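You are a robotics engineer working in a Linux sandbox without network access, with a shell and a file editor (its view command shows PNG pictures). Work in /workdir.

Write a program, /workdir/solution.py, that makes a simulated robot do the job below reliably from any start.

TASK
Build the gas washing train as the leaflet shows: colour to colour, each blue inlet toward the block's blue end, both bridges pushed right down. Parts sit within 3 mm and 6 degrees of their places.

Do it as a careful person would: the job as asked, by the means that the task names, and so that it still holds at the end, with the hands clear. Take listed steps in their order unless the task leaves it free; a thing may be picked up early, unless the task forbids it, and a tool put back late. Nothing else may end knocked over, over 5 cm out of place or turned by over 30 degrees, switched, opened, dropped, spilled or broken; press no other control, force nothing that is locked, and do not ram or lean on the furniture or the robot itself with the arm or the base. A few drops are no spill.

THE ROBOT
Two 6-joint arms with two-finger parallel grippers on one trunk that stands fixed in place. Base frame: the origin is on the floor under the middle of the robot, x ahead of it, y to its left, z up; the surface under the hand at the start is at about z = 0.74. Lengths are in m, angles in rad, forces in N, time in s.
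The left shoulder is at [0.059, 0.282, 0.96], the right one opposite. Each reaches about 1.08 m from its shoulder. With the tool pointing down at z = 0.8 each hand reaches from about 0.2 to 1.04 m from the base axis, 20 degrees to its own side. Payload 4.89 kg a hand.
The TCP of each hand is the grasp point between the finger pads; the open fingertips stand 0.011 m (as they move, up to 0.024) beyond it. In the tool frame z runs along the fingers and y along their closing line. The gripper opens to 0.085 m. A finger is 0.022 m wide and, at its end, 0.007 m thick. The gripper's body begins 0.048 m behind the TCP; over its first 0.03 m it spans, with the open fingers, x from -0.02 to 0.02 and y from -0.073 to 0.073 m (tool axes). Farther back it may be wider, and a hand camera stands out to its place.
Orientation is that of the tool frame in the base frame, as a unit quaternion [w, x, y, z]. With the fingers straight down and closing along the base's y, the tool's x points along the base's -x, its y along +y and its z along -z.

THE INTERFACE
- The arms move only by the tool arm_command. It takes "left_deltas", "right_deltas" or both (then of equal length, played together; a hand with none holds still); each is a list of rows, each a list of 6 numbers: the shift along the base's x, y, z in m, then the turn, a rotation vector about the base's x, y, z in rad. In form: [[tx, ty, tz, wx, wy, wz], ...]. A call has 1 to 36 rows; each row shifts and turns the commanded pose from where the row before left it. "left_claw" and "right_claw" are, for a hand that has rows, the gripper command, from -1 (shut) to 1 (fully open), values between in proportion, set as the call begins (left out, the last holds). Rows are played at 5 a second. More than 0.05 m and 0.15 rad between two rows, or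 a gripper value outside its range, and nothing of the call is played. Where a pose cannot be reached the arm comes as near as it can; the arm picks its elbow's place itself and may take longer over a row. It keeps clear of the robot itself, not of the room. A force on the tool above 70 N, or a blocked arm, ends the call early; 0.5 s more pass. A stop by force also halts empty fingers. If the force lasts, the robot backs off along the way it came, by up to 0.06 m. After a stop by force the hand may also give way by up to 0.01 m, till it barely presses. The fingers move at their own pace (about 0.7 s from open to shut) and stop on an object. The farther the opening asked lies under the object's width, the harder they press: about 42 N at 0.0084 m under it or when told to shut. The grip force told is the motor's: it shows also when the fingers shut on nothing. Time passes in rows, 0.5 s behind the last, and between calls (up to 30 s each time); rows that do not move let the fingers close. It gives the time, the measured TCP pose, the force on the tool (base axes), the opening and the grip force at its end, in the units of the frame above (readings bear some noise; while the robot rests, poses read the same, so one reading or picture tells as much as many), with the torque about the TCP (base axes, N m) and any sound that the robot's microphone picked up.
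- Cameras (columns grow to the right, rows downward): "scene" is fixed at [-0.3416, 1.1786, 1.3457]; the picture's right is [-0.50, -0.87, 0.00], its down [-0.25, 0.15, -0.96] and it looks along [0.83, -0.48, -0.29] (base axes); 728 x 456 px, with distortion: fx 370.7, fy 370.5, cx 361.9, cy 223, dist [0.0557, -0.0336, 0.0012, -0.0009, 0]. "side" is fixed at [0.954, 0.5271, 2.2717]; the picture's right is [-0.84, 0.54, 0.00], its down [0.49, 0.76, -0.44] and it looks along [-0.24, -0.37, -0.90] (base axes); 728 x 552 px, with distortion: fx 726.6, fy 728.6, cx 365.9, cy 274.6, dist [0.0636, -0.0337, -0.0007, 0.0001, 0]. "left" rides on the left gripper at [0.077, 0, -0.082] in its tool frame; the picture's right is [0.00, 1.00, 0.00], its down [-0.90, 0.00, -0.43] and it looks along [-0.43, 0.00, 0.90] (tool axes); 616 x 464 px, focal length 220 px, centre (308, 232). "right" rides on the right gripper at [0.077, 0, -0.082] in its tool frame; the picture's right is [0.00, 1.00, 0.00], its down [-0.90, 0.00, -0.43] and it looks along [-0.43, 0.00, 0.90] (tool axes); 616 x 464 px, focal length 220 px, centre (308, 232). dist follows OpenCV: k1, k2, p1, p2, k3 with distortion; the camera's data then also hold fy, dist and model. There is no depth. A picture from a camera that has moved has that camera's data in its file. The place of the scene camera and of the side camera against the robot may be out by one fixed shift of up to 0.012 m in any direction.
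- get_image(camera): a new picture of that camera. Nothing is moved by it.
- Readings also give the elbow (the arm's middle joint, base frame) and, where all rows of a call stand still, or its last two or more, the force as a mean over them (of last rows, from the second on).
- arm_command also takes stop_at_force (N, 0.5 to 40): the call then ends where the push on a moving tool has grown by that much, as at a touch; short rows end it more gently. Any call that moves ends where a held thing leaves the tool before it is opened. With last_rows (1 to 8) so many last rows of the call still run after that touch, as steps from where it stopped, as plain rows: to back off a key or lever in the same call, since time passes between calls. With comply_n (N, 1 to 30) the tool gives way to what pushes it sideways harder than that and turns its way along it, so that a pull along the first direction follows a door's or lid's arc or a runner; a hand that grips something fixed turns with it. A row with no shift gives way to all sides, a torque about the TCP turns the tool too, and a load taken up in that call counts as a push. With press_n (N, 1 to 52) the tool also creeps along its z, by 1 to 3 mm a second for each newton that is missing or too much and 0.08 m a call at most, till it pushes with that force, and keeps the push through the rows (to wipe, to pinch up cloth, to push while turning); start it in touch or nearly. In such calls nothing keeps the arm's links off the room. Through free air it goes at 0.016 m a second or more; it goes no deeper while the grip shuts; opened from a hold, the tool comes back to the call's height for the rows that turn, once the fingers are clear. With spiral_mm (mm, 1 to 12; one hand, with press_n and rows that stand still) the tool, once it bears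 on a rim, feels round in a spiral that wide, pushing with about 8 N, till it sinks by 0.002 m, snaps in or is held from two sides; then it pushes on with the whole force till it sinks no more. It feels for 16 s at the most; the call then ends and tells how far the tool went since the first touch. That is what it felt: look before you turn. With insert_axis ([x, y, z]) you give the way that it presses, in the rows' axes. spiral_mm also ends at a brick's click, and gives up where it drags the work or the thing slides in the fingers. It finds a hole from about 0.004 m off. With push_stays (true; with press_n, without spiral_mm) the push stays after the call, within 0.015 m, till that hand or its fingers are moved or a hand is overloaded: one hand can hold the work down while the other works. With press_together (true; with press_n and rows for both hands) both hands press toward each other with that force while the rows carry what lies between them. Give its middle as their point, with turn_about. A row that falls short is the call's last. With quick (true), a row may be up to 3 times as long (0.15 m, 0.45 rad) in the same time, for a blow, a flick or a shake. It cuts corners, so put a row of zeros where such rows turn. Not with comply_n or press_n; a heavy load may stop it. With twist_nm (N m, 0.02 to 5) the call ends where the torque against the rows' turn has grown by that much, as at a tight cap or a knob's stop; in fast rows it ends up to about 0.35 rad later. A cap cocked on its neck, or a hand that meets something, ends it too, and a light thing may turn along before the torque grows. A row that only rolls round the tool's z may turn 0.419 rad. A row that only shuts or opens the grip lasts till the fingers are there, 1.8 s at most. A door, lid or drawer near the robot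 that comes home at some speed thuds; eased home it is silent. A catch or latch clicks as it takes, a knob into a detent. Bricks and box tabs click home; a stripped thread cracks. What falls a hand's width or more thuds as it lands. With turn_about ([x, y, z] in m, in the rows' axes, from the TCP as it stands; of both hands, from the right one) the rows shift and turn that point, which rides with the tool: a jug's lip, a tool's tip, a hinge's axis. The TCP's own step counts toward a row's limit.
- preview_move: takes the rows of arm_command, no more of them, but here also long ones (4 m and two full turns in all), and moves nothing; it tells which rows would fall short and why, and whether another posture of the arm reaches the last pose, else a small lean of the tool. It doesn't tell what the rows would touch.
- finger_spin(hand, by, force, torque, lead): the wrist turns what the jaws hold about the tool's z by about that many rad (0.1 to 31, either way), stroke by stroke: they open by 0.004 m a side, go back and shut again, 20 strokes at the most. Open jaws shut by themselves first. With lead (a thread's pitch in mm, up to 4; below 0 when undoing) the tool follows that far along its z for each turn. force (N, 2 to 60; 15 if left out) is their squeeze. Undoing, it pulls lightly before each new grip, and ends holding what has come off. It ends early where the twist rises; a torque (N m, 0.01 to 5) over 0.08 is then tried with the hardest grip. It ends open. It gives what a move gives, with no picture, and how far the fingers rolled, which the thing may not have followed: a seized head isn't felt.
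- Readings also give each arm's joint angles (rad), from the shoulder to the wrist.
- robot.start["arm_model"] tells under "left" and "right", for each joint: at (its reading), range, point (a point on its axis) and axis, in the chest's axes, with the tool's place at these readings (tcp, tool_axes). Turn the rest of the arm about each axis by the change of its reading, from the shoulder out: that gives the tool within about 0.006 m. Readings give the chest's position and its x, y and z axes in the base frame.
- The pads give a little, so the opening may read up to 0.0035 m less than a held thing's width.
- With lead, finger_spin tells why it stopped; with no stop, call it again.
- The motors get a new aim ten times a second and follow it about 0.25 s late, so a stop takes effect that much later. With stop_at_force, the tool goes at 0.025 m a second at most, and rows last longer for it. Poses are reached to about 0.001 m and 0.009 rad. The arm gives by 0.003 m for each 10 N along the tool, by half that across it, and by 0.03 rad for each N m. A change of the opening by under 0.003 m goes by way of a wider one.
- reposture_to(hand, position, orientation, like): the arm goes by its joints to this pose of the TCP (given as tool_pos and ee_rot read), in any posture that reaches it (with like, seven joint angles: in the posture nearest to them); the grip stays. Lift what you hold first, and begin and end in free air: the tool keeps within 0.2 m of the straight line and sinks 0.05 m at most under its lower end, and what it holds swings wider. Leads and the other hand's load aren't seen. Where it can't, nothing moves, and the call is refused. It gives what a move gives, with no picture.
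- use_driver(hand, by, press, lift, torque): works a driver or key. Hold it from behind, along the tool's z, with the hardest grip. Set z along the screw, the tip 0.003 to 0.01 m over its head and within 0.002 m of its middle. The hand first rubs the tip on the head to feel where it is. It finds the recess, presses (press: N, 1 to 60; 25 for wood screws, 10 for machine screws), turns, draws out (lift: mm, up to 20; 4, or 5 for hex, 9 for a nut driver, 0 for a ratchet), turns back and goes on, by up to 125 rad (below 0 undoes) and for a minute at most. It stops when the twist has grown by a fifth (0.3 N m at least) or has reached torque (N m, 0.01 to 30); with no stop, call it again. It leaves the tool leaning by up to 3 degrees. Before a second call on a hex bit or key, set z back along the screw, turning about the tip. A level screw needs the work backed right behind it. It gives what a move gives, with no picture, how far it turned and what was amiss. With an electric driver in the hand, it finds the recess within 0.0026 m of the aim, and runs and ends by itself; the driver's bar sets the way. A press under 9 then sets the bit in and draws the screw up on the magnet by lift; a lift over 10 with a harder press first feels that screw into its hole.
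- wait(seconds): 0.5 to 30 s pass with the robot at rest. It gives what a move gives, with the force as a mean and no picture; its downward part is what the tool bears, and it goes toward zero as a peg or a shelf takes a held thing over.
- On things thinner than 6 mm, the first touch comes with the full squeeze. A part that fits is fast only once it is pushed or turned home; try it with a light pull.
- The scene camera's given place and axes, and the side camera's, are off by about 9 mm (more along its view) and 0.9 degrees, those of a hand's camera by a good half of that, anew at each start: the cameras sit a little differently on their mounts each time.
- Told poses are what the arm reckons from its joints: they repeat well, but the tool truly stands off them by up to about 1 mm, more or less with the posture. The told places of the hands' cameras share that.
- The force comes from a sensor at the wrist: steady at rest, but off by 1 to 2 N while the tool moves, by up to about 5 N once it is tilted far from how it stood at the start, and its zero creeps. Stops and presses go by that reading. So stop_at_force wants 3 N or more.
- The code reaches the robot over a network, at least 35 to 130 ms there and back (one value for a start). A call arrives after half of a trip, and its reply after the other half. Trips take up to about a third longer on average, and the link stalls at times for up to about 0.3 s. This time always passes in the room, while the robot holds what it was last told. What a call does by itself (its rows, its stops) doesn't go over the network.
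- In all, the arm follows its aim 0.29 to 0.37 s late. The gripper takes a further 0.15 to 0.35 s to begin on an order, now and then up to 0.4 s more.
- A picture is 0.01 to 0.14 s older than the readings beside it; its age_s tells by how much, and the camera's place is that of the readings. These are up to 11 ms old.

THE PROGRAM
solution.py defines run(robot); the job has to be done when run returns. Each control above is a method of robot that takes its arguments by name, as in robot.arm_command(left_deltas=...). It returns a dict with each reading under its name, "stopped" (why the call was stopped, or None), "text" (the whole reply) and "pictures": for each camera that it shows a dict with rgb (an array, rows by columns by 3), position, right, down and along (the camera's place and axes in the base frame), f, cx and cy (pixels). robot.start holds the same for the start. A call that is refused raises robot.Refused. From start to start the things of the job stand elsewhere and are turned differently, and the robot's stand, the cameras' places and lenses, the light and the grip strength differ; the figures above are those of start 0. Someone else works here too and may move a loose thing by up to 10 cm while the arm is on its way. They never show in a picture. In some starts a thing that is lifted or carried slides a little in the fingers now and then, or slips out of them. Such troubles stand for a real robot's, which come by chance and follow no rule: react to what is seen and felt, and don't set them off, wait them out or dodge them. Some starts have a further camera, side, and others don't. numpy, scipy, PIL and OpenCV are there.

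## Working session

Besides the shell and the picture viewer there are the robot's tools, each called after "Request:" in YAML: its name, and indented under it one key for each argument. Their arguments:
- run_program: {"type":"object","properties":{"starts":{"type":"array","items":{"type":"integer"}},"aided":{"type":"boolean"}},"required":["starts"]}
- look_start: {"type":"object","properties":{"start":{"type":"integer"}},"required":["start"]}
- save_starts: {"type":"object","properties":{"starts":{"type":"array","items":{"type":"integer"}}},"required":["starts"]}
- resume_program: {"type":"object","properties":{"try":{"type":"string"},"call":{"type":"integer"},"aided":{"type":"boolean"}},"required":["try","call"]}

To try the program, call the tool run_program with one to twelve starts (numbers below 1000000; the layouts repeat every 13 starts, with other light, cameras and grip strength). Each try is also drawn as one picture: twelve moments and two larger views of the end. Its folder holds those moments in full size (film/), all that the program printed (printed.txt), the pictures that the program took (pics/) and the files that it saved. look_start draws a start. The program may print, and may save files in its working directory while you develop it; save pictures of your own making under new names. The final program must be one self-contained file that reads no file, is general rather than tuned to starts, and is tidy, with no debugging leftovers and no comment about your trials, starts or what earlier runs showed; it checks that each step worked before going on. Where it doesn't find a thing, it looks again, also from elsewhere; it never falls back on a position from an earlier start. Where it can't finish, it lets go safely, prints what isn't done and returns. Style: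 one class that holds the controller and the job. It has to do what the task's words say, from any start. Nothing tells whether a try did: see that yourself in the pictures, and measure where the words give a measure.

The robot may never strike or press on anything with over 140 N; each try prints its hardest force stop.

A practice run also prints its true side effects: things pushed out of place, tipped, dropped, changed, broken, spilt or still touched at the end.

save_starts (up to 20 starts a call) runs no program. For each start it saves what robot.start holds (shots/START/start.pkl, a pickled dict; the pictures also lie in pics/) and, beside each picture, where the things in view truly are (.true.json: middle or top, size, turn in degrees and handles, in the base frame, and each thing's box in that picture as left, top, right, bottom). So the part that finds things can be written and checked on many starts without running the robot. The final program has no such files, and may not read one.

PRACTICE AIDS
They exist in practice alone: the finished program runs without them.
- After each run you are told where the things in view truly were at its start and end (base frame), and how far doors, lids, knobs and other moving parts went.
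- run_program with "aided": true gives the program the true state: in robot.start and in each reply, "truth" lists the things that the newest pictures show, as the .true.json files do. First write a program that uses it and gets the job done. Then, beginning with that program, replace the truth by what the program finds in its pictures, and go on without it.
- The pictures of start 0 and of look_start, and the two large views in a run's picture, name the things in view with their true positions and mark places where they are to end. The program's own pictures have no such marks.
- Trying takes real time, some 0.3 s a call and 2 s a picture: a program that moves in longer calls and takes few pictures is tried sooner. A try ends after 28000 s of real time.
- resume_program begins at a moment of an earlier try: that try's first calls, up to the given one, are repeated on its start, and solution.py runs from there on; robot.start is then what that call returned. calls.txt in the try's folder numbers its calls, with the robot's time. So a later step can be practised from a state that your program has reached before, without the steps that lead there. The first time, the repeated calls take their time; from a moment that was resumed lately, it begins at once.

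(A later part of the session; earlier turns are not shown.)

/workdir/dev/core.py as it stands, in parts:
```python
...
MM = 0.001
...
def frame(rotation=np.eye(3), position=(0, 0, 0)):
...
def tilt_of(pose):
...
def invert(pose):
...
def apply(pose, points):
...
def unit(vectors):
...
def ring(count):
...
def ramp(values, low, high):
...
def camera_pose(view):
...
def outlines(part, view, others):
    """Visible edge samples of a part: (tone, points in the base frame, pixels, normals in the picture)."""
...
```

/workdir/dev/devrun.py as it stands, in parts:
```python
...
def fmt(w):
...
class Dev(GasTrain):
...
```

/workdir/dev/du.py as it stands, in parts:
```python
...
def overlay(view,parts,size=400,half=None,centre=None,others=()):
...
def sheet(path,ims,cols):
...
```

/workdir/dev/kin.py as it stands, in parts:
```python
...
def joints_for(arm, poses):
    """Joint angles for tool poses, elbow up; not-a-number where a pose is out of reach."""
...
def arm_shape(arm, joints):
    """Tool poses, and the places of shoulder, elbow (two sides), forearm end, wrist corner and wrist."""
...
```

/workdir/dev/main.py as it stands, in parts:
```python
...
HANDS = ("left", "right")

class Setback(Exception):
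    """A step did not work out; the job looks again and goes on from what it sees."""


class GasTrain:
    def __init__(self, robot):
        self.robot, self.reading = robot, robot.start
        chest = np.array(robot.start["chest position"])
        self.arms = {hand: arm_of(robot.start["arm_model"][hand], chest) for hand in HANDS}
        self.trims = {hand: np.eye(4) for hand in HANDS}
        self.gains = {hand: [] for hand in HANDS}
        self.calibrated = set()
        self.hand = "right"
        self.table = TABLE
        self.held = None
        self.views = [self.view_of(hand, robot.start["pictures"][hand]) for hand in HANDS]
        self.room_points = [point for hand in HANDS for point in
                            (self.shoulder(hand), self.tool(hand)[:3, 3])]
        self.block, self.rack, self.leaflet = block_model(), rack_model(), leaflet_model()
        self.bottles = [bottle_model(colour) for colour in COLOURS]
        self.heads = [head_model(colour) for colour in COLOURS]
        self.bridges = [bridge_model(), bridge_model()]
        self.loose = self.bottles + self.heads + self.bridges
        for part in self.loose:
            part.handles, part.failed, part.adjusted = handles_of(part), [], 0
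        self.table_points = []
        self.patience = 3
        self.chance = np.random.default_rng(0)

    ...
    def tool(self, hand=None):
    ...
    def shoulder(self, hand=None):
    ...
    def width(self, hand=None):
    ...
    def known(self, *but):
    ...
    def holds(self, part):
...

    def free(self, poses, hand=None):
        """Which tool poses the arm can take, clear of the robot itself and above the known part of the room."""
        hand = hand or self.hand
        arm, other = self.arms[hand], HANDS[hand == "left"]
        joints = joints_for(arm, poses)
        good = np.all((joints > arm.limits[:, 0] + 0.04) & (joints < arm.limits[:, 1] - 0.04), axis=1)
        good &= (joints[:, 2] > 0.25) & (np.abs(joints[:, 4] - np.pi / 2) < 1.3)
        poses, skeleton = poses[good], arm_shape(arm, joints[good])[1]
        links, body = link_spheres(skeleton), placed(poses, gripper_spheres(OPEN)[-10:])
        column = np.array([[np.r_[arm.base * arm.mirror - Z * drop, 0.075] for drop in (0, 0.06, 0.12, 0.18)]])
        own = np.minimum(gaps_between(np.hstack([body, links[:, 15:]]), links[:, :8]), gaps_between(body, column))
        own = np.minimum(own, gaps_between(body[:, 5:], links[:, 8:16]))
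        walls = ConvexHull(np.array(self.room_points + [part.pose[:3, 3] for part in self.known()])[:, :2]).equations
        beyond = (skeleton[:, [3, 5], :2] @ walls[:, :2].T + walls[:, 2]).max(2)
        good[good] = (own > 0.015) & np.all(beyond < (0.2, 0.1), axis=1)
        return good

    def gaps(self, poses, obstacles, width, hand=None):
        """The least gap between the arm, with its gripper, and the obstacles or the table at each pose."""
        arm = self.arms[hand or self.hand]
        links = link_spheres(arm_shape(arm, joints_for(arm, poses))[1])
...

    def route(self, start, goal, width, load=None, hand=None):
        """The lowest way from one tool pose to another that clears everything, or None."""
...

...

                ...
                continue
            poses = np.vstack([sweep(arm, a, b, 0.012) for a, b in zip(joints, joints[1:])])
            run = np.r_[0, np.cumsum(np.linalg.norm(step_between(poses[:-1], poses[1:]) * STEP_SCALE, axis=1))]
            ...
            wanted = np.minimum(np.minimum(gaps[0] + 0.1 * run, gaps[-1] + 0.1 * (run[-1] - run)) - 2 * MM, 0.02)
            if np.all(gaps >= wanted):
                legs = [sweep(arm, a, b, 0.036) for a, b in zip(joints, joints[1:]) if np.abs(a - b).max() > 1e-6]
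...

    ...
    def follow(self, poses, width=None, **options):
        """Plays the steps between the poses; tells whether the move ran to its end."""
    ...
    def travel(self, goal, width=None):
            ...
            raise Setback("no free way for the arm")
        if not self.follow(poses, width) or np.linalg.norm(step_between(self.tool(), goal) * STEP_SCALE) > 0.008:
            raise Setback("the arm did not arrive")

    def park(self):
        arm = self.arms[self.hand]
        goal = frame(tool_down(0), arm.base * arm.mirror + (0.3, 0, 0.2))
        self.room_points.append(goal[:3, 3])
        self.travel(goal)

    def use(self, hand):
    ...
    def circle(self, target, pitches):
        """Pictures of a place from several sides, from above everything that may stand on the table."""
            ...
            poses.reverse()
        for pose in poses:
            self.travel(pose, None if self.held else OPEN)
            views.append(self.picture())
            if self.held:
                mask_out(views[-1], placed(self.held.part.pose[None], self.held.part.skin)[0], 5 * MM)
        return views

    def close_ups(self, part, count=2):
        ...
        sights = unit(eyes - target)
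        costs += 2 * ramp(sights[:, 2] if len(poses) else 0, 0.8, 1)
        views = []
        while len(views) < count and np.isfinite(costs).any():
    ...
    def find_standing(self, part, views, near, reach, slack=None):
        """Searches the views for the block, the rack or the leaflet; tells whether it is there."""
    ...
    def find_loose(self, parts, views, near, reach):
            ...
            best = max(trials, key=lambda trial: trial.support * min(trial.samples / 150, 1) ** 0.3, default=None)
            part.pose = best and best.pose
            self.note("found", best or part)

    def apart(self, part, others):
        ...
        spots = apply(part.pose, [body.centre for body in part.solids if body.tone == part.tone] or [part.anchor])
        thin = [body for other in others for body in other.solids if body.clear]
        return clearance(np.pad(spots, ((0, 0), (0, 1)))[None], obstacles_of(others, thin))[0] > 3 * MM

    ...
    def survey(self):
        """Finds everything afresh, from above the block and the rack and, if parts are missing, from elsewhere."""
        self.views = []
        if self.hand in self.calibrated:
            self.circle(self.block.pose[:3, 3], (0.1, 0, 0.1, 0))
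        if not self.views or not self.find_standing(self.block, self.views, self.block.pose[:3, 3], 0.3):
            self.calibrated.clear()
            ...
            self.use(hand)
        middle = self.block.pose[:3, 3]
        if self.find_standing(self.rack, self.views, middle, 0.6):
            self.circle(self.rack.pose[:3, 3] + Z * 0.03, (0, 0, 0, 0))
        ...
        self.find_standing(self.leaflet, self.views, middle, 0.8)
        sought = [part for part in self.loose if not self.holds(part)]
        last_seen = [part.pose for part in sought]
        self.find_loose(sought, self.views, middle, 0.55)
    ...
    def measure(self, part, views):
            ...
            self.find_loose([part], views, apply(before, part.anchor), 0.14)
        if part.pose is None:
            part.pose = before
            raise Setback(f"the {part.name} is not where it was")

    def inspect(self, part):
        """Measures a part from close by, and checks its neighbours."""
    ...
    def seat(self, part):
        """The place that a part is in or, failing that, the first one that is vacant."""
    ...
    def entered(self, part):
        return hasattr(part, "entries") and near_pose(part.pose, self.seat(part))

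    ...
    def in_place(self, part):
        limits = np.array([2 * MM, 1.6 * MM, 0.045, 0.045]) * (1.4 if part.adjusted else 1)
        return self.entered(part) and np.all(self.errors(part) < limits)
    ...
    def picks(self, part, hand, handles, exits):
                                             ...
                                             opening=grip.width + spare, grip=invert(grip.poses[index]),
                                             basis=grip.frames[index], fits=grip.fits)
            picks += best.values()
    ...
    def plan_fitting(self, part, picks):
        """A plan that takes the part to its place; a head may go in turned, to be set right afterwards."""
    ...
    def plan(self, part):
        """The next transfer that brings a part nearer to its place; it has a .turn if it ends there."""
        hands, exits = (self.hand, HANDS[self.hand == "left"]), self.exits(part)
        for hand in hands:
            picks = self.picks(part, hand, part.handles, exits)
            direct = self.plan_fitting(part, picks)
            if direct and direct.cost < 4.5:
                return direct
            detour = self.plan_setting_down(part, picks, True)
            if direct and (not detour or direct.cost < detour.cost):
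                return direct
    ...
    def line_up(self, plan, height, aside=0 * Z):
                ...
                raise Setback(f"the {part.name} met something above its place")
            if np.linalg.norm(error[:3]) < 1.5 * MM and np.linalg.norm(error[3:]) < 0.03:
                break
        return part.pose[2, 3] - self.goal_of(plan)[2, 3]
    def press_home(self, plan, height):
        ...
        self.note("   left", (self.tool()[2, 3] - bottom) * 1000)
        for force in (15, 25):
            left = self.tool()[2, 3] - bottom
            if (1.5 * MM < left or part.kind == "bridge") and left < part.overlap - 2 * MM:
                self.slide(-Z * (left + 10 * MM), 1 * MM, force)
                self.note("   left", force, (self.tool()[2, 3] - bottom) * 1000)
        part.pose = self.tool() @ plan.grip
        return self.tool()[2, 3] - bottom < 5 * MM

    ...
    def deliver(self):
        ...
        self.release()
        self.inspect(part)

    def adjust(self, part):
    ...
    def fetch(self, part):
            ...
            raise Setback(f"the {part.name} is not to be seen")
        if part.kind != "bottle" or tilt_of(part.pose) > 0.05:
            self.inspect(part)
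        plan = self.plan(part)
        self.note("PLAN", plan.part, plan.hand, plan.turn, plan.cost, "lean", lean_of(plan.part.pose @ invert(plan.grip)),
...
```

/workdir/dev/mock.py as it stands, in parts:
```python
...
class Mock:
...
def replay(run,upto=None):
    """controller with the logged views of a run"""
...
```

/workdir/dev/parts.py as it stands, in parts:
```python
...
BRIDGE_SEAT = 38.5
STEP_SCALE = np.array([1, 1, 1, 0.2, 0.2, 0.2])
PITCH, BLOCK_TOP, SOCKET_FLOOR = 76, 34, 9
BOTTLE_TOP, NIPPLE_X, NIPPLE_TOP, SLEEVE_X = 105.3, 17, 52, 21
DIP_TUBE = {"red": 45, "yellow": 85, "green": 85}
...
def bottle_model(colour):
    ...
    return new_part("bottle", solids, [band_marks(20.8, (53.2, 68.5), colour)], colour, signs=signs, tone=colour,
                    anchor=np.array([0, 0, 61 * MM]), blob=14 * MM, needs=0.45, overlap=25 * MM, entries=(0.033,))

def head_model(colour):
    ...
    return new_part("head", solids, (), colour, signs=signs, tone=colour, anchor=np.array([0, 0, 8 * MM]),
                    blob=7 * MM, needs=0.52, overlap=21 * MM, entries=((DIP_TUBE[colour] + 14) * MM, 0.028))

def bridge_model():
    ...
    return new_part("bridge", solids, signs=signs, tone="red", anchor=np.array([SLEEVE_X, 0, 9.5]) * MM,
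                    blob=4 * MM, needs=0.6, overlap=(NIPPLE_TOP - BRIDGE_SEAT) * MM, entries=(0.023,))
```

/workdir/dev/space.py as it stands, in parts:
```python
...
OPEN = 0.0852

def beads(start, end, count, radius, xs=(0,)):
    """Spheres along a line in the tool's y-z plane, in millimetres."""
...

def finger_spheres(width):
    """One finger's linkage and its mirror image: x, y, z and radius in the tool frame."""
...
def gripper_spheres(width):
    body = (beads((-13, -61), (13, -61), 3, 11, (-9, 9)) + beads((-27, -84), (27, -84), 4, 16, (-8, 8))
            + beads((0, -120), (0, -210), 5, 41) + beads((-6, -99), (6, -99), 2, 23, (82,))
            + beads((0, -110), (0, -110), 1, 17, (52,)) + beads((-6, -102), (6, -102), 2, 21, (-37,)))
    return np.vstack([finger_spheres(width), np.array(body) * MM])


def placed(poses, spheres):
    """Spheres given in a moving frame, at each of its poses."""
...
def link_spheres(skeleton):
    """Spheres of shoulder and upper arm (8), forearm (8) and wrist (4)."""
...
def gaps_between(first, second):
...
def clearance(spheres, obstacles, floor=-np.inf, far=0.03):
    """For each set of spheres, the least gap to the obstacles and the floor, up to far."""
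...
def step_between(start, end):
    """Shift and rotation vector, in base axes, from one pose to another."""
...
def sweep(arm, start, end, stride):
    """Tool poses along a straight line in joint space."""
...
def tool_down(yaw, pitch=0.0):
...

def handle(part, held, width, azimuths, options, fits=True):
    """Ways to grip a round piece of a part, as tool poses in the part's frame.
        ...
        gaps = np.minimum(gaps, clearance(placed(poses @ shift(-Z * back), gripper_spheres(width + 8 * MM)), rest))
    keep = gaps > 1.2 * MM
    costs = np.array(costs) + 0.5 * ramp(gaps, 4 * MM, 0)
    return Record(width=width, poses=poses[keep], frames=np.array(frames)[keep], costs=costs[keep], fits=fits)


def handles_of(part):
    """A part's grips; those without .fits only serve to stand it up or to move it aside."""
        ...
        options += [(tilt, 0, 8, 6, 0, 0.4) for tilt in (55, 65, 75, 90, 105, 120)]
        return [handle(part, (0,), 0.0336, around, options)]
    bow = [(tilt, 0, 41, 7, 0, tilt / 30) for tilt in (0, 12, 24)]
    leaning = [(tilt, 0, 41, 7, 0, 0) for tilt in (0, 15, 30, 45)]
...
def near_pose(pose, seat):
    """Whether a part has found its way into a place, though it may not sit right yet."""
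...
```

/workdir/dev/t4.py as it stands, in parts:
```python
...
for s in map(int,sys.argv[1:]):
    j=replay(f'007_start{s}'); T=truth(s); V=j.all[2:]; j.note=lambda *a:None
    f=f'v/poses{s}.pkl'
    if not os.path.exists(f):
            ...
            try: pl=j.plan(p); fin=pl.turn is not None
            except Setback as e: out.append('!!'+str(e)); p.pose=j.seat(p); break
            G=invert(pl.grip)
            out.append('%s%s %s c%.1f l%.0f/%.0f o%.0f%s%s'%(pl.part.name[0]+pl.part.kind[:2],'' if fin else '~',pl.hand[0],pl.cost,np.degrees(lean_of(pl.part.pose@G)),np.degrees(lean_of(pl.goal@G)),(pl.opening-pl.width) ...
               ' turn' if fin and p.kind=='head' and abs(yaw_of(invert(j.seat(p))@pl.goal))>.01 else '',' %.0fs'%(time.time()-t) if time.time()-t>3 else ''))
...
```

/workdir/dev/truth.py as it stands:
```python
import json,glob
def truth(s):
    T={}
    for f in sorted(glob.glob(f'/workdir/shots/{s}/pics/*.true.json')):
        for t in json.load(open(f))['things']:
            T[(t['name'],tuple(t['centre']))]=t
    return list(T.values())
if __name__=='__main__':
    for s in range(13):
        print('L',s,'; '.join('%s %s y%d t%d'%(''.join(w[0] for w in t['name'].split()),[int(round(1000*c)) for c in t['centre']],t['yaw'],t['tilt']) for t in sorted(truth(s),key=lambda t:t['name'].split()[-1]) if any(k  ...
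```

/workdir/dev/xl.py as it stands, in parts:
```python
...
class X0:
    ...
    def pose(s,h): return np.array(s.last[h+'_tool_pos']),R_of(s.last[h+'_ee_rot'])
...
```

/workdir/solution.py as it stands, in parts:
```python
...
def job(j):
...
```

View /workdir/v/a.png

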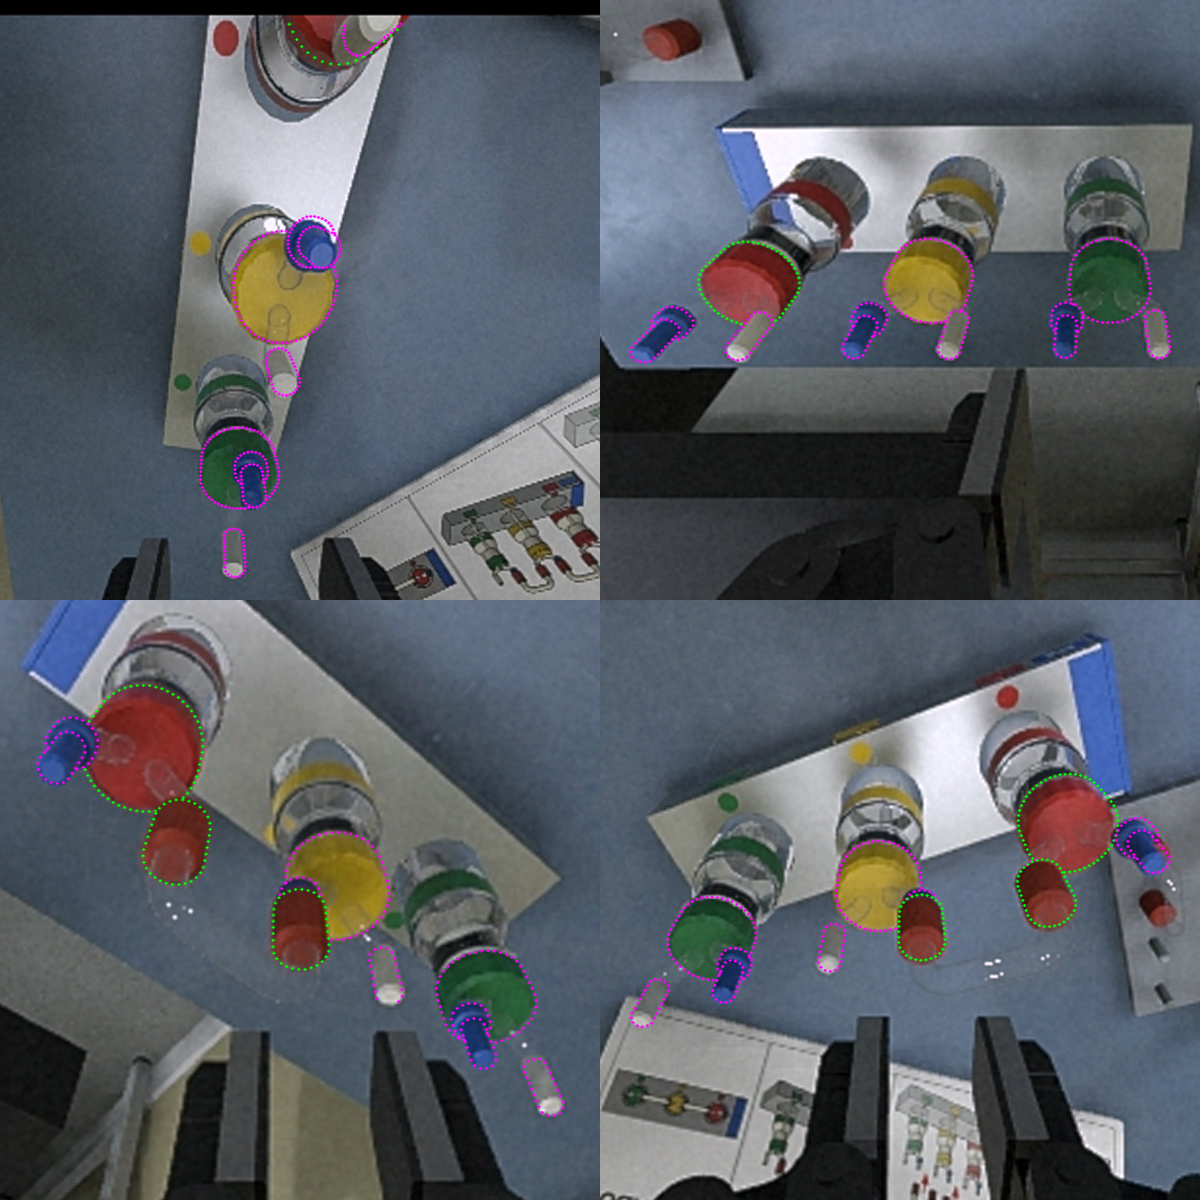

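```bash
cd /workdir; python3 - <<'E'
import re
s=open('dev/main.py').read()
def rep(a,b,n=1):
    global s
    assert s.count(a)>=1,a
    assert n==0 or s.count(a)==n,(s.count(a),a)
    s=s.replace(a,b)
rep('''class Setback(Exception):
    """A step did not work out; the job looks again and goes on from what it sees."""


class GasTrain:
''','''class GasTrain:
    """The controller and the job. A step that fails raises RuntimeError; the job then looks again and goes on."""

''')
rep('Setback','RuntimeError',0)
rep('''part.handles, part.failed, part.adjusted = handles_of(part), [], 0
''','''part.handles, part.failed, part.adjusted, part.doubted = handles_of(part), [], 0, False
        self.barred = {hand: np.zeros((0, 6)) for hand in HANDS}
''')
a=s.index('    def free(self'); b=s.index('    def gaps(self')
s=s[:a]+'''    def parked(self, hand):
        return frame(tool_down(0), self.shoulder(hand) + (0.3, 0, 0.2))

    def free(self, poses, hand=None):
        """Which tool poses the arm can take, clear of the robot itself and above the known part of the room."""
        hand = hand or self.hand
        arm, other = self.arms[hand], HANDS[hand == "left"]
        joints = joints_for(arm, poses)
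        good = np.all((joints > arm.limits[:, 0] + 0.04) & (joints < arm.limits[:, 1] - 0.04), axis=1)
        good &= (joints[:, 2] > 0.25) & (np.abs(joints[:, 4] - np.pi / 2) < 1.3)
        good &= np.abs(joints[:, None] - self.barred[hand]).max(2).min(1, initial=1) > 0.1
        good &= (np.hypot(*(poses[:, :2, 3] - self.shoulder(hand)[:2]).T) > 0.2) | (poses[:, 2, 3] < arm.base[2] + 0.02)
        poses, skeleton = poses[good], arm_shape(arm, joints[good])[1]
        links, body, fingers = link_spheres(skeleton), placed(poses, GRIPPER_BODY), placed(poses, FINGER_SPAN)
        column = np.array([[np.r_[self.shoulder(hand) - Z * drop, 0.075] for drop in (0, 0.06, 0.12, 0.18)]])
        waiting = (self.tool(other) if hand == self.hand else self.parked(other))[None]
        neighbour = np.hstack([link_spheres(arm_shape(self.arms[other], joints_for(self.arms[other], waiting))[1]),
                               placed(waiting, np.vstack([GRIPPER_BODY, FINGER_SPAN]))])
        own = np.min([gaps_between(np.hstack([body, fingers, links[:, 15:]]), links[:, :8]) - 0.04,
                      gaps_between(np.hstack([body, fingers]), column) - 0.04,
                      gaps_between(body[:, 5:], links[:, 8:16]) - 0.015,
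                      gaps_between(np.hstack([body[:, 4:], fingers, links[:, 10:]]), neighbour[:, 10:]) - 0.03], axis=0)
        walls = ConvexHull(np.array(self.room_points + [part.pose[:3, 3] for part in self.known()])[:, :2]).equations
        beyond = (skeleton[:, [3, 5], :2] @ walls[:, :2].T + walls[:, 2]).max(2)
        good[good] = (own > 0) & np.all(beyond < (0.2, 0.1), axis=1)
        return good

'''+s[b:]
rep('''        if not self.follow(poses, width) or np.linalg.norm(step_between(self.tool(), goal) * STEP_SCALE) > 0.008:
            raise RuntimeError("the arm did not arrive")
''','''        if not self.follow(poses, width):
            raise RuntimeError("the arm was stopped on its way")
        if np.linalg.norm(step_between(self.tool(), goal) * STEP_SCALE) > 0.008:
            self.barred[self.hand] = np.vstack([self.barred[self.hand], joints_for(self.arms[self.hand], goal)])
            raise RuntimeError("the arm did not arrive")
''')
rep('''        arm = self.arms[self.hand]
        goal = frame(tool_down(0), arm.base * arm.mirror + (0.3, 0, 0.2))
        self.room_points.append(goal[:3, 3])
        self.travel(goal)
''','''        self.travel(self.parked(self.hand))
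''')
rep('''(self.shoulder(hand), self.tool(hand)[:3, 3])]''','''(self.shoulder(hand), self.tool(hand)[:3, 3], self.parked(hand)[:3, 3])]''')
rep('''        for pose in poses:
            self.travel(pose, None if self.held else OPEN)
''','''        for pose in poses:
            if self.route(self.tool(), pose, self.width() if self.held else OPEN, self.held) is None:
                continue
            self.travel(pose, None if self.held else OPEN)
''')
rep('''        costs += 2 * ramp(sights[:, 2] if len(poses) else 0, 0.8, 1)
''','''        costs += 2 * ramp(np.abs(sights @ part.pose[:3, 2]), 0.8, 1)
        costs += 1.5 * ramp(np.abs(sights @ part.pose[:3, 1]), 0.35, 0) * (part.kind == "bridge")
''')
rep('''        sought = [part for part in self.loose if not self.holds(part)]
''','''        sought = [part for part in self.loose if not self.holds(part) and (part.doubted or not self.entered(part))]
''')
rep('''            part.pose = best and best.pose
''','''            part.pose, part.doubted = best and best.pose, False
''')
rep('''        thin = [body for other in others for body in other.solids if body.clear]
''','''        thin = [body for other in others for body in other.solids if body.clear or body.radius < 12 * MM]
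''')
rep('''        if part.pose is None:
            part.pose = before
''','''        if part.pose is None:
            part.pose, part.doubted = before, True
''')
rep('''        self.views = []
        if self.hand in self.calibrated:
            self.circle(self.block.pose[:3, 3], (0.1, 0, 0.1, 0))
''','''        self.views, before = [], self.block.pose
        train = [part for part in self.loose if self.entered(part) and not self.holds(part)]
        if self.hand in self.calibrated:
            self.circle(self.block.pose[:3, 3], (0.1, 0, 0.1, 0))
''')
rep('''        middle = self.block.pose[:3, 3]
        if self.find_standing(self.rack''','''        for part in train:
            part.pose = self.block.pose @ invert(before) @ part.pose
        middle = self.block.pose[:3, 3]
        if self.find_standing(self.rack''')
rep('''        return hasattr(part, "entries") and near_pose(part.pose, self.seat(part))''','''        return hasattr(part, "entries") and part.pose is not None and near_pose(part.pose, self.seat(part))''')
rep('''        if part.kind != "bottle" or tilt_of(part.pose) > 0.05:
            self.inspect(part)
        plan''','''        self.inspect(part)
        plan''')
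rep('''            if np.linalg.norm(error[:3]) < 1.5 * MM and np.linalg.norm(error[3:]) < 0.03:
''','''            if np.linalg.norm(error[:2]) < part.play and abs(error[2]) < 2 * MM and np.linalg.norm(error[3:]) < 0.03:
''')
rep('''        for force in (15, 25):
            left = self.tool()[2, 3] - bottom
            if (1.5 * MM < left or part.kind == "bridge") and left < part.overlap - 2 * MM:
''','''        enough = 5.5 * MM if part.kind == "head" and plan.grip[2, 2] > -0.9 else 1.5 * MM
        for force in (16, 25):
            left = self.tool()[2, 3] - bottom
            if (enough < left or part.kind == "bridge" and force < 20) and left < part.overlap - 2 * MM:
''')
rep('''        return self.tool()[2, 3] - bottom < 5 * MM''','''        return self.tool()[2, 3] - bottom < 6 * MM''')
rep('''np.array([2 * MM, 1.6 * MM, 0.045, 0.045]) * (1.4 if part.adjusted else 1)''','''np.array([2.2 * MM, 2 * MM, 0.05, 0.05]) * (1.3 if part.adjusted else 1)''')
open('dev/main.py','w').write(s)
s=open('dev/parts.py').read()
rep('overlap=25 * MM,','overlap=25 * MM, play=1.2 * MM,')
rep('overlap=21 * MM, entries=((DIP_TUBE[colour] + 14) * MM, 0.028))','overlap=21 * MM, play=1 * MM,\n                    entries=((DIP_TUBE[colour] + 14) * MM, 0.028))')
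rep('overlap=(NIPPLE_TOP - BRIDGE_SEAT) * MM, entries=(0.023,))','overlap=(NIPPLE_TOP - BRIDGE_SEAT) * MM, play=0.45 * MM,\n                    entries=(0.02,))')
rep('BOTTLE_TOP, NIPPLE_X, NIPPLE_TOP, SLEEVE_X = 105.3,','BOTTLE_TOP, NIPPLE_X, NIPPLE_TOP, SLEEVE_X = 105.7,')
open('dev/parts.py','w').write(s)
s=open('dev/space.py').read()
a=s.index('def beads('); b=s.index('def finger_spheres')
rep('''    body = (beads((-13, -61), (13, -61), 3, 11, (-9, 9)) + beads((-27, -84), (27, -84), 4, 16, (-8, 8))
            + beads((0, -120), (0, -210), 5, 41) + beads((-6, -99), (6, -99), 2, 23, (82,))
            + beads((0, -110), (0, -110), 1, 17, (52,)) + beads((-6, -102), (6, -102), 2, 21, (-37,)))
    return np.vstack([finger_spheres(width), np.array(body) * MM])
''','''    palm = beads((-13, -61), (13, -61), 3, 11, (-9, 9)) + beads((-27, -84), (27, -84), 4, 16, (-8, 8))
    return np.vstack([finger_spheres(width), np.array(palm) * MM, GRIPPER_BODY])
''')
rep('''def finger_spheres(width):''','''GRIPPER_BODY = np.array(beads((0, -120), (0, -210), 5, 41) + beads((-6, -99), (6, -99), 2, 23, (82,))
                        + beads((0, -110), (0, -110), 1, 17, (52,)) + beads((-6, -102), (6, -102), 2, 21, (-37,))) * MM
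FINGER_SPAN = np.array(beads((-46, 0), (46, 0), 2, 22) + beads((-55, -45), (55, -45), 3, 28)) * MM


def finger_spheres(width):''')
open('dev/space.py','w').write(s)
E
sed -i 's/except Setback/except RuntimeError/' dev/*.py
cat > dev/t8.py <<'E'
import sys; sys.path.insert(0,'dev')
from mock import *
import re
D=pickle.load(open('runs/010_start10/prev.pkl','rb'))
j=Dev(Mock(10)); arm=j.arms['right']
j.room_points+=[np.array(p) for p in ((.1,-1,0),(1,-1,0),(1,.3,0),(.1,.3,0))]
rows=[]
for P,poses,t in D:
    bad=[]
    if 'short' in t: bad=[int(x) for x in re.findall(r'\d+',t.split('(')[0])]
    for i,p in enumerate(poses[1:]):
        if bad and i+1>bad[0]: break
        rows.append((p,(i+1) in bad))
poses=np.array([r[0] for r in rows]); bad=np.array([r[1] for r in rows])
t=time.time(); f=j.free(poses); print(time.time()-t,(f&bad).sum(),bad.sum(),(~f&~bad).sum(),len(f))
print(np.degrees(joints_for(arm,poses[f&bad])),poses[f&bad][:,:3,3]*1000)
E
python3 dev/t8.py; python3 dev/t4.py 0 1 2 3 4 5 6 7 8 9 10 11
```

```text
0.0802309513092041 1 41 65 2436
[[ 59.2  16.2 152.2 145.2 128.7 132.5]] [[ 185.1 -244.8  771.2]]
L 0 rbo r c0.5 l0/0 o16 | ybo r c0.5 l0/0 o16 | gbo r c0.5 l0/0 o16 | bbr~ r c3.5 l48/45 o16 | !!the red head cannot be gripped | yhe r c2.6 l14/65 o16 turn | !!the green head cannot be gripped | bbr r c0.3 l0/0 o16 | !!the bridge cannot be gripped
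L 1 rbo r c0.5 l0/0 o16 | ybo r c0.5 l0/0 o16 | gbo r c0.5 l0/0 o16 | rhe~ r c5.7 l19/19 o8 | rhe r c2.4 l15/75 o16 | yhe r c1.3 l0/0 o16 | bbr~ r c3.4 l45/45 o16 | bbr~ r c0.5 l0/0 o16 | !!the green head cannot be gripped | bbr r c0.3 l0/0 o16 | bbr r c0.3 l0/0 o16
L 2 rbo r c0.5 l0/0 o16 | ybo r c0.5 l0/0 o16 | gbo r c0.5 l0/0 o16 | rhe r c2.4 l6/75 o16 | yhe r c1.2 l0/0 o16 | ghe r c3.1 l12/75 o16 turn | bbr r c0.5 l0/0 o16 | bbr~ r c1.9 l1/0 o16 | bbr r c0.3 l0/0 o16
L 3 rbo r c0.5 l0/0 o16 | ybo r c0.5 l0/0 o16 | gbo r c0.5 l0/0 o16 | rhe r c1.0 l1/0 o16 | yhe r c2.2 l57/24 o16 | ghe~ r c3.9 l8/9 o16 3s | ghe r c2.5 l17/65 o16 | bbr~ r c2.3 l1/0 o16 | bbr r c0.3 l0/0 o16 | bbr r c0.4 l1/0 o16
L 4 rbo r c0.5 l0/0 o16 | ybo r c0.5 l0/0 o16 | gbo r c0.5 l0/0 o16 | rhe r c4.5 l23/75 o8 | yhe r c1.5 l12/12 o16 | ghe r c1.2 l0/0 o16 | bbr r c0.8 l1/0 o16 | bbr~ r c2.2 l14/15 o16 | bbr r c0.3 l0/0 o16
L 5 rbo r c0.5 l0/0 o16 | ybo r c0.5 l0/0 o16 | gbo r c0.6 l12/12 o16 | rhe r c2.8 l16/75 o16 | yhe r c2.9 l18/65 o16 turn | bbr~ r c0.5 l1/0 o16 | !!the green head cannot be gripped | bbr r c0.3 l0/0 o16 | bbr~ r c3.5 l17/15 o16 | bbr r c0.3 l0/0 o16
L 6 rbo r c0.5 l0/0 o16 | ybo r c0.5 l0/0 o16 | gbo r c0.5 l0/0 o16 | rhe r c4.4 l21/75 o16 turn | !!the yellow head cannot be gripped | ghe r c3.3 l8/75 o16 turn | bbr r c0.5 l2/0 o16 | bbr~ r c3.3 l16/15 o16 6s | bbr r c0.3 l0/0 o16
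L 7 rbo r c0.5 l0/0 o16 | ybo r c0.5 l0/0 o16 | gbo r c0.5 l0/0 o16 | rhe r c1.6 l12/12 o16 | yhe r c2.8 l22/65 o16 | ghe r c1.3 l0/0 o16 | bbr r c1.5 l23/24 o16 | bbr~ r c2.6 l14/15 o16 | bbr r c0.3 l0/0 o16
L 8 rbo r c0.5 l0/0 o16 | ybo r c0.5 l0/0 o16 | gbo r c0.5 l0/0 o16 | rhe r c1.4 l33/45 o16 | yhe r c1.6 l37/45 o16 | ghe l c3.3 l10/75 o16 turn | bbr r c0.7 l1/0 o16 | !!the bridge cannot be gripped
L 9 rbo r c0.5 l0/0 o16 | ybo r c0.5 l0/0 o16 | gbo r c0.5 l0/0 o16 | bbr~ r c1.3 l28/45 o16 | !!the red head cannot be gripped | yhe r c1.5 l12/12 o16 | ghe r c1.2 l0/0 o16 | bbr r c0.6 l1/0 o16 | bbr r c0.3 l0/0 o16
L 10 rbo r c0.6 l12/12 o16 | ybo r c0.5 l0/0 o16 | gbo r c0.5 l0/0 o16 | rhe~ r c4.1 l5/5 o16 | rhe r c3.5 l16/75 o16 turn | yhe r c3.5 l15/75 o16 turn | ghe r c1.2 l0/0 o16 | bbr r c0.5 l1/0 o16 | bbr r c0.5 l1/0 o16
L 11 rbo r c0.5 l0/0 o16 | ybo r c0.5 l0/0 o16 | gbo r c0.6 l12/12 o16 | rhe r c2.5 l8/75 o16 | yhe~ r c5.9 l41/38 o8 | yhe r c2.4 l27/55 o16 turn | !!the green head cannot be gripped | bbr r c0.7 l1/0 o16 | !!the bridge cannot be gripped
```

```bash
cd /workdir; python3 - <<'E'
s=open('dev/main.py').read()
a=s.index("            poses = np.vstack([sweep(arm, a, b, 0.012)"); b=s.index("            if np.all(gaps >= wanted)")
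s=s[:a]+'''            legs = [sweep(arm, a, b, 0.012) for a, b in zip(joints, joints[1:])]
            poses = np.vstack(legs)
            run = np.r_[0, np.cumsum(np.linalg.norm(step_between(poses[:-1], poses[1:]) * STEP_SCALE, axis=1))]
            if not self.free(poses, hand)[run > 0.03].all():
                continue
            gaps = self.gaps(poses, obstacles, width, hand)
            if load:
                gaps = np.minimum(gaps, clearance(placed(poses @ load.grip, load.part.skin), obstacles, self.table))
            if rise:
                run = np.clip(run, run[len(legs[0]) * 2 // 3], run[-len(legs[2]) * 2 // 3]) + 0.3 * run
            wanted = np.minimum(gaps[0] + 0.08 * (run - run[0]), gaps[-1] + 0.08 * (run[-1] - run))
            wanted = np.minimum(wanted - 2 * MM, 0.02)
'''+s[b:]
open('dev/main.py','w').write(s)
E
cat > dev/t10.py <<'E'
import sys; sys.path.insert(0,'dev')
from mock import *
from du import overlay,sheet
ims=[]
for a in sys.argv[1:]:
    s,k=map(int,a.split(':'))
    j=replay(f'007_start{s}'); V=j.all[2:]; j.note=lambda *a:None
    for p,q in zip(j.loose,pickle.load(open(f'v/poses{s}.pkl','rb'))): p.pose=q
    part=j.loose[k]
    c=apply(part.pose,part.anchor)
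    sc=[(sum(len(g[2]) for g in outlines(part,v,j.known(part)))/np.linalg.norm(camera_pose(v)[:3,3]-c)) for v in V]
    for i in np.argsort(sc)[::-1][:2]:
        v=V[i]; d=np.linalg.norm(camera_pose(v)[:3,3]-c)
        im=overlay(v,[part],size=400,half=220*.12/d,centre=c,others=j.known(part)); cv2.putText(im,a,(5,20),0,.7,(0,255,255),2); ims.append(im)
    print(a,fmt(part))
sheet('v/a.png',ims,4)
E
python3 dev/t10.py 0:3 0:5 0:7 1:5 5:5 6:4 9:3 11:5
```

```text
0:3 <red head [664.2 130.5 769.5] yaw 59.6 tilt 89.8 sup 0.00/0>
0:5 <green head [621.1 217.5 758.3] yaw -9.1 tilt 82.0 sup 0.00/0>
0:7 <bridge [658.7 258.4 747.9] yaw -34.0 tilt 74.8 sup 0.00/0>
1:5 <green head [695.2 111.5 768.6] yaw 152.5 tilt 72.4 sup 0.00/0>
5:5 <green head [ 452.4 -335.5  755.5] yaw 128.3 tilt 80.7 sup 0.00/0>
6:4 <yellow head [ 334.6 -473.6  757.5] yaw 176.2 tilt 82.9 sup 0.00/0>
9:3 <red head [874.4  89.8 756.1] yaw 88.4 tilt 91.8 sup 0.00/0>
11:5 <green head [ 425.9 -456.8  756.1] yaw -139.0 tilt 80.4 sup 0.00/0>
```

View /workdir/v/a.png

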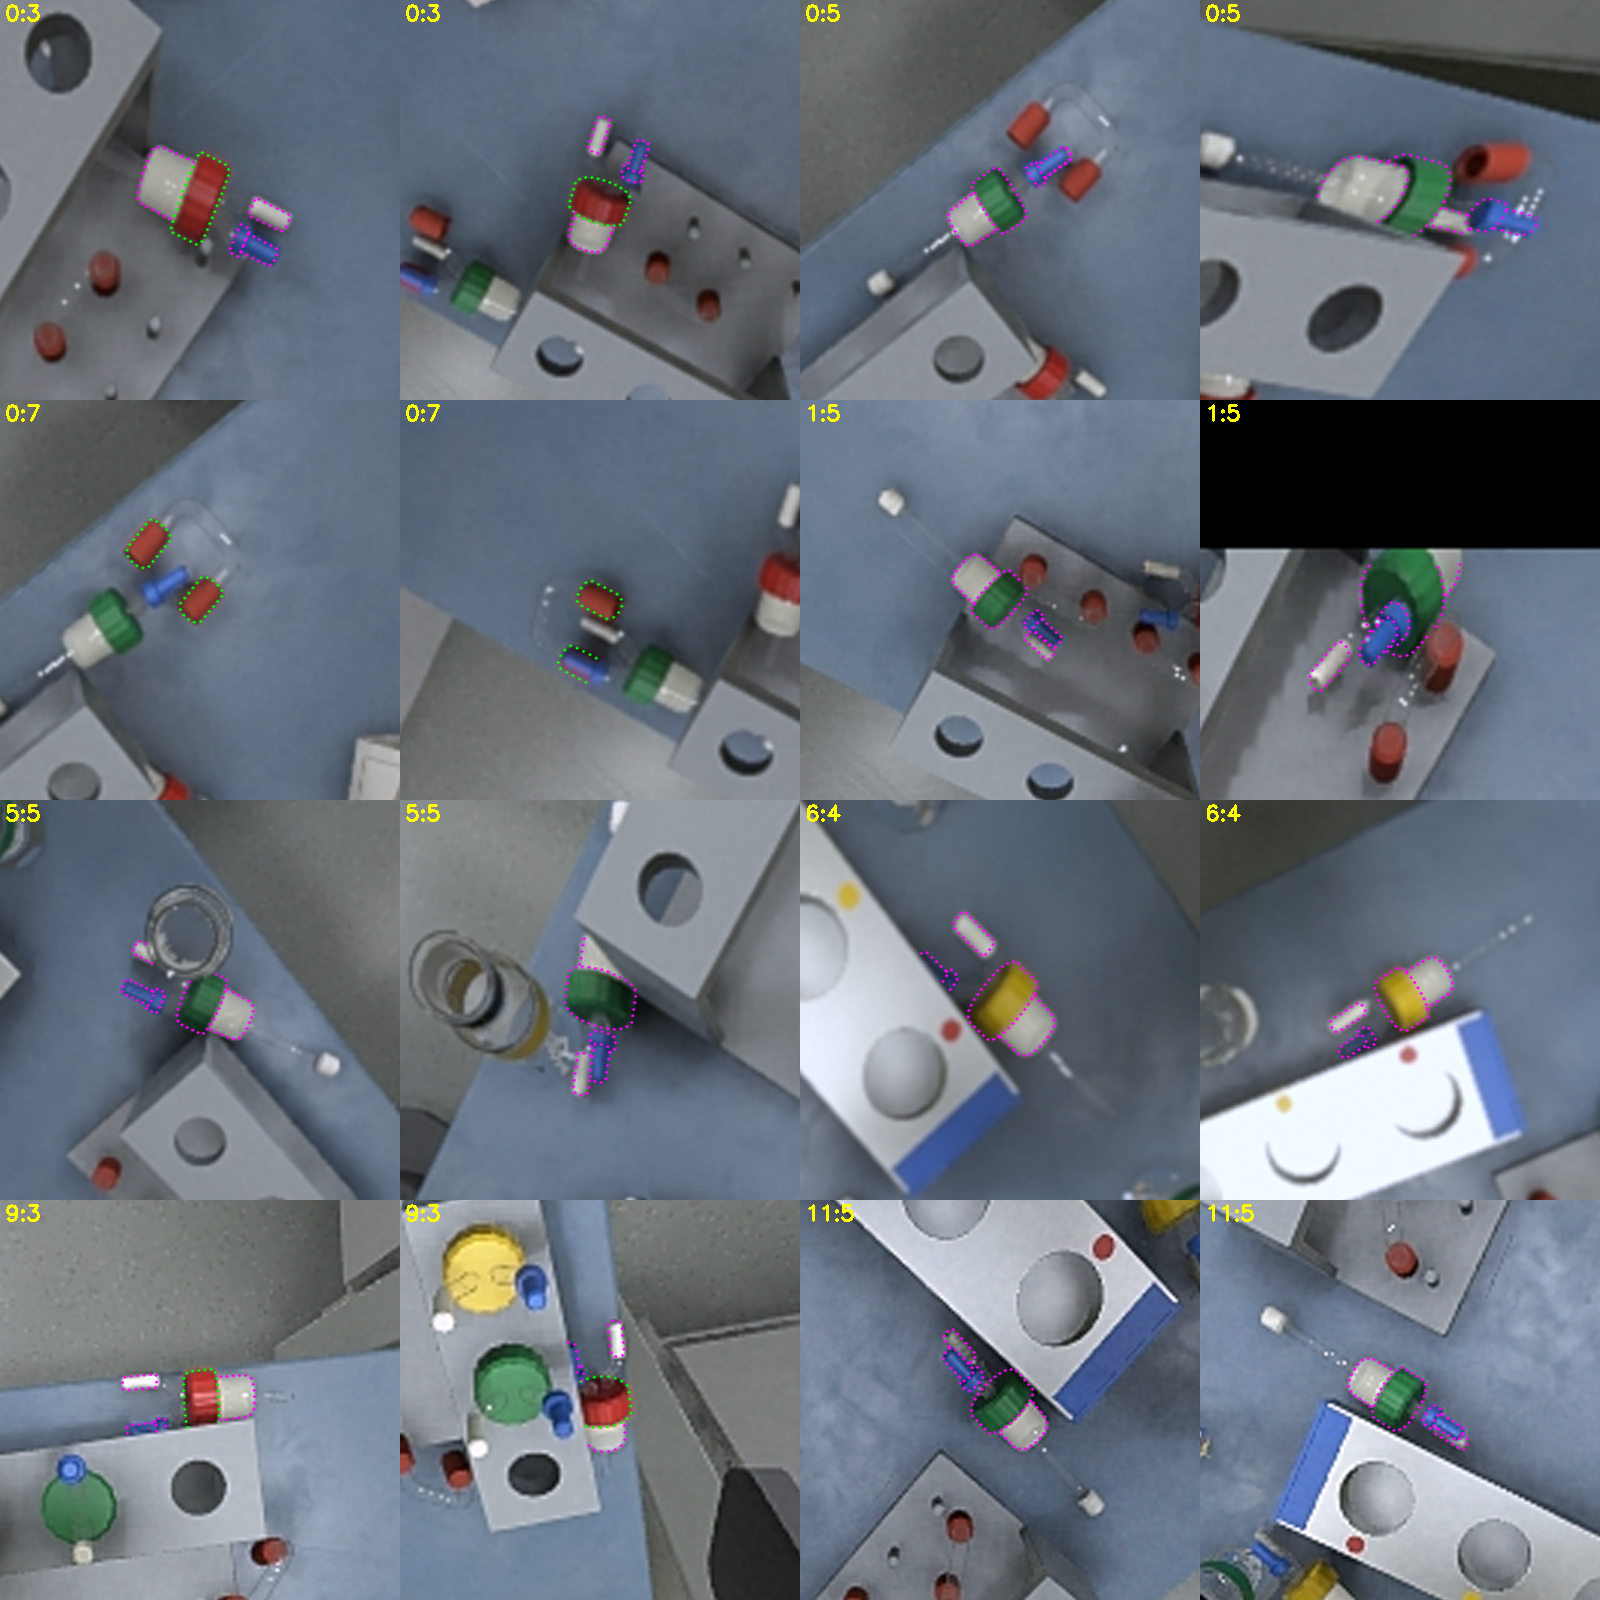

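```bash
cd /workdir; python3 - <<'E'
s=open('dev/space.py').read()
def rep(a,b,n=1):
    global s
    assert s.count(a)>=1,a
    assert n==0 or s.count(a)==n,(s.count(a),a)
    s=s.replace(a,b)
rep('''    keep = gaps > 1.2 * MM
    costs = np.array(costs) + 0.5 * ramp(gaps, 4 * MM, 0)
    return Record(width=width, poses=poses[keep], frames=np.array(frames)[keep], costs=costs[keep], fits=fits)
''','''    keep = gaps > 1.2 * MM
    seen = share_seen(part, poses[keep], width)
    costs = np.array(costs)[keep] + 0.5 * ramp(gaps[keep], 4 * MM, 0) + ramp(seen, 0.5, 0)
    return Record(width=width, poses=poses[keep], frames=np.array(frames)[keep], costs=costs, fits=fits & (seen > 0.25))
''')
rep('''def handle(part, held''','''def share_seen(part, poses, width):
    """For each gripping pose, how much of the part's coloured pieces the hand's camera sees beside the fingers."""
    fingers = placed(invert(CAMERA_MOUNT)[None], finger_spheres(width))[0]
    sizes = np.cos((fingers[:, 3] + 3 * MM) / np.linalg.norm(fingers[:, :3], axis=1))
    spots = np.vstack([body.points[::9] for body in part.solids if body.tone] or [ring(12) * 0.0208 + part.anchor])
    sights = unit(placed(invert(poses @ CAMERA_MOUNT), np.pad(spots, ((0, 0), (0, 1))))[..., :3])
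    return np.array([np.mean((sight @ unit(fingers[:, :3]).T < sizes).all(1) & (sight[:, 2] > 0.7)) for sight in sights])


def handle(part, held''')
rep('''        return [handle(part, (0,), 0.0336, around, options)]
''','''        around, cap = np.arange(0, 360, 15), handle(part, (0,), 0.0336, around, options)
        outlet = [(tilt, NIPPLE_X, 43, 6, 0, 1.2) for tilt in (0, 25, 45, 65, 90, 115)]
        inlet = [(tilt, -NIPPLE_X, z, 6, 0, 1.3) for tilt, z in ((0, 44), (25, 46), (45, 48), (65, 48), (90, 48))]
        plug = [(tilt, 0, -14, 5, 0, 0.6) for tilt in (90, 110, 130, 150)]
        tube = [(tilt, 0, z, 4.5, 0, 1.2 - z / 80) for tilt in (45, 65, 90, 115, 135)
                for z in range(-35, 5 - DIP_TUBE[part.colour], -16)]
        return [cap, handle(part, (2, 9), 0.0077, around, outlet), handle(part, (3,), 0.0077, around, inlet),
                handle(part, (1,), 0.0243, around, plug, False), handle(part, (5,), 0.0064, around, tube, False)]
''')
open('dev/space.py','w').write(s)
s=open('dev/main.py').read()
rep("basis=grip.frames[index], fits=grip.fits)","basis=grip.frames[index], fits=grip.fits[index])")
rep('''        for hand in hands:
            picks = self.picks(part, hand, part.handles, exits)
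            direct = self.plan_fitting(part, picks)
            if direct and direct.cost < 4.5:
                return direct
''','''        for hand in hands:
            for handles, bearable in ((part.handles[:1], 3.6), (part.handles, 4.5)):
                picks = self.picks(part, hand, handles, exits)
                direct = self.plan_fitting(part, picks)
                if direct and direct.cost < bearable:
                    return direct
''')
open('dev/main.py','w').write(s)
s=open('dev/t4.py').read()
rep("o%.0f%s%s'","w%.0f+%.0f%s%s'"); rep("(pl.opening-pl.width)*1000","pl.width*1000,(pl.opening-pl.width)*1000")
open('dev/t4.py','w').write(s)
E
python3 - <<'E'
import sys,time; sys.path.insert(0,'/workdir/dev')
from space import *
for p in (bottle_model('red'),head_model('red'),head_model('green'),bridge_model()):
    t=time.time(); H=handles_of(p); print(p.name,'%.1fs'%(time.time()-t),[(round(h.width*1000),len(h.poses),int(h.fits.sum()),np.round(np.quantile(share_seen(p,h.poses,h.width),[0,.2,.5,1]),2).tolist()) for h in H])
E
(python3 dev/t4.py 0 1 2 3 4 5 > v/a.txt &  python3 dev/t4.py 6 7 8 9 10 11 > v/b.txt; wait); cat v/a.txt v/b.txt | sed 's/[ryg]bo r c0.[56] l[0-9/]* w42+16 | //g'
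```

```text
red bottle 0.1s [(42, 504, 504, [0.5, 0.58, 0.67, 0.83])]
red head 0.3s [(34, 740, 740, [0.59, 0.82, 0.89, 0.98]), (8, 208, 178, [0.05, 0.36, 0.65, 0.89]), (8, 130, 104, [0.05, 0.28, 0.61, 0.86]), (24, 192, 0, [0.29, 0.57, 0.83, 0.93]), (6, 144, 0, [0.0, 0.0, 0.74, 0.96])]
green head 0.3s [(34, 740, 740, [0.59, 0.82, 0.89, 0.98]), (8, 208, 178, [0.05, 0.36, 0.65, 0.89]), (8, 130, 104, [0.05, 0.28, 0.61, 0.86]), (24, 192, 0, [0.29, 0.57, 0.83, 0.93]), (6, 614, 0, [0.0, 0.0, 0.57, 1.0])]
bridge 0.0s [(9, 12, 12, [0.75, 0.75, 0.75, 0.83]), (9, 16, 0, [0.5, 0.75, 0.75, 0.92]), (15, 40, 0, [0.5, 0.58, 0.62, 0.75]), (57, 28, 0, [0.75, 0.75, 0.75, 0.83])]
L 0 rhe r c5.6 l17/90 w8+16 turn 19s | yhe r c2.6 l14/65 w34+16 turn | ghe~ r c4.8 l9/9 w8+16 9s | ghe r c2.3 l27/55 w34+16 turn | bbr~ r c3.8 l18/15 w57+16 4s | bbr r c0.3 l0/0 w9+16 | !!the bridge cannot be gripped
L 1 ybo r c0.5 l0/0 w42+16 4s | gbo r c0.5 l0/0 w42+16 5s | rhe~ r c4.3 l4/4 w24+16 7s | rhe r c2.4 l15/75 w34+16 | yhe r c1.3 l0/0 w34+16 | ghe~ r c7.1 l8/17 w6+16 16s | ghe r c2.6 l27/55 w34+16 turn | bbr r c0.5 l0/0 w9+16 | bbr r c0.5 l0/0 w9+16
L 2 rhe r c2.4 l6/75 w34+16 | yhe r c1.2 l0/0 w34+16 | ghe r c3.1 l12/75 w34+16 turn | bbr r c0.5 l0/0 w9+16 | bbr~ r c1.9 l1/0 w57+16 6s | bbr r c0.3 l0/0 w9+16
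L 3 rhe r c1.0 l1/0 w34+16 | yhe r c2.2 l57/24 w34+16 | ghe~ r c3.9 l8/9 w34+16 26s | ghe r c2.5 l17/65 w34+16 3s | bbr~ r c2.3 l1/0 w57+16 10s | bbr r c0.3 l0/0 w9+16 | bbr r c0.4 l1/0 w9+16
L 4 gbo r c0.5 l0/0 w42+16 7s | rhe r c4.5 l23/75 w34+8 4s | yhe r c1.5 l12/12 w34+16 | ghe r c1.2 l0/0 w34+16 | bbr r c0.8 l1/0 w9+16 | bbr~ r c2.2 l14/15 w15+16 6s | bbr r c0.3 l0/0 w9+16
L 5 ybo r c0.5 l0/0 w42+16 4s | rhe r c2.8 l16/75 w34+16 | yhe r c2.9 l18/65 w34+16 turn | ghe~ r c4.9 l17/17 w8+16 7s | ghe r c2.5 l27/55 w34+16 turn | bbr r c0.4 l1/0 w9+16 | bbr~ r c3.5 l17/15 w57+16 | bbr r c0.3 l0/0 w9+16
L 6 rhe r c4.4 l21/75 w34+16 turn 4s | yhe~ r c8.3 l15/15 w6+8 17s | yhe r c2.6 l17/65 w34+16 turn | ghe r c3.3 l8/75 w34+16 turn | bbr r c0.5 l2/0 w9+16 | bbr~ r c3.4 l16/15 w57+16 21s | bbr r c0.3 l0/0 w9+16
L 7 rhe r c1.6 l12/12 w34+16 | yhe r c2.8 l22/65 w34+16 | ghe r c1.3 l0/0 w34+16 | bbr r c1.5 l23/24 w9+16 | bbr~ r c2.6 l14/15 w57+16 9s | bbr r c0.3 l0/0 w9+16
L 8 rhe r c1.4 l33/45 w34+16 | yhe r c1.6 l37/45 w34+16 | ghe~ r c6.0 l38/40 w8+16 5s | ghe r c2.8 l27/55 w34+16 turn | bbr r c0.7 l1/0 w9+16 | !!the bridge cannot be gripped
L 9 rhe~ l c5.4 l3/2 w6+16 11s | rhe r c2.6 l15/75 w34+16 | yhe r c1.5 l12/12 w34+16 | ghe r c1.2 l0/0 w34+16 | bbr r c0.6 l1/0 w9+16 4s | bbr~ r c1.7 l28/45 w9+16 6s | bbr r c0.3 l0/0 w9+16
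L 10 ybo r c0.5 l0/0 w42+16 4s | rhe~ r c4.1 l5/5 w34+16 19s | rhe r c3.5 l16/75 w34+16 turn | yhe r c3.5 l15/75 w34+16 turn | ghe r c1.2 l0/0 w34+16 | bbr r c0.5 l1/0 w9+16 | bbr r c0.5 l1/0 w9+16
L 11 rhe r c2.5 l8/75 w34+16 | yhe r c4.3 l55/25 w8+16 7s | ghe r c4.1 l62/25 w8+16 9s | bbr r c0.7 l1/0 w9+16 | !!the bridge cannot be gripped
```

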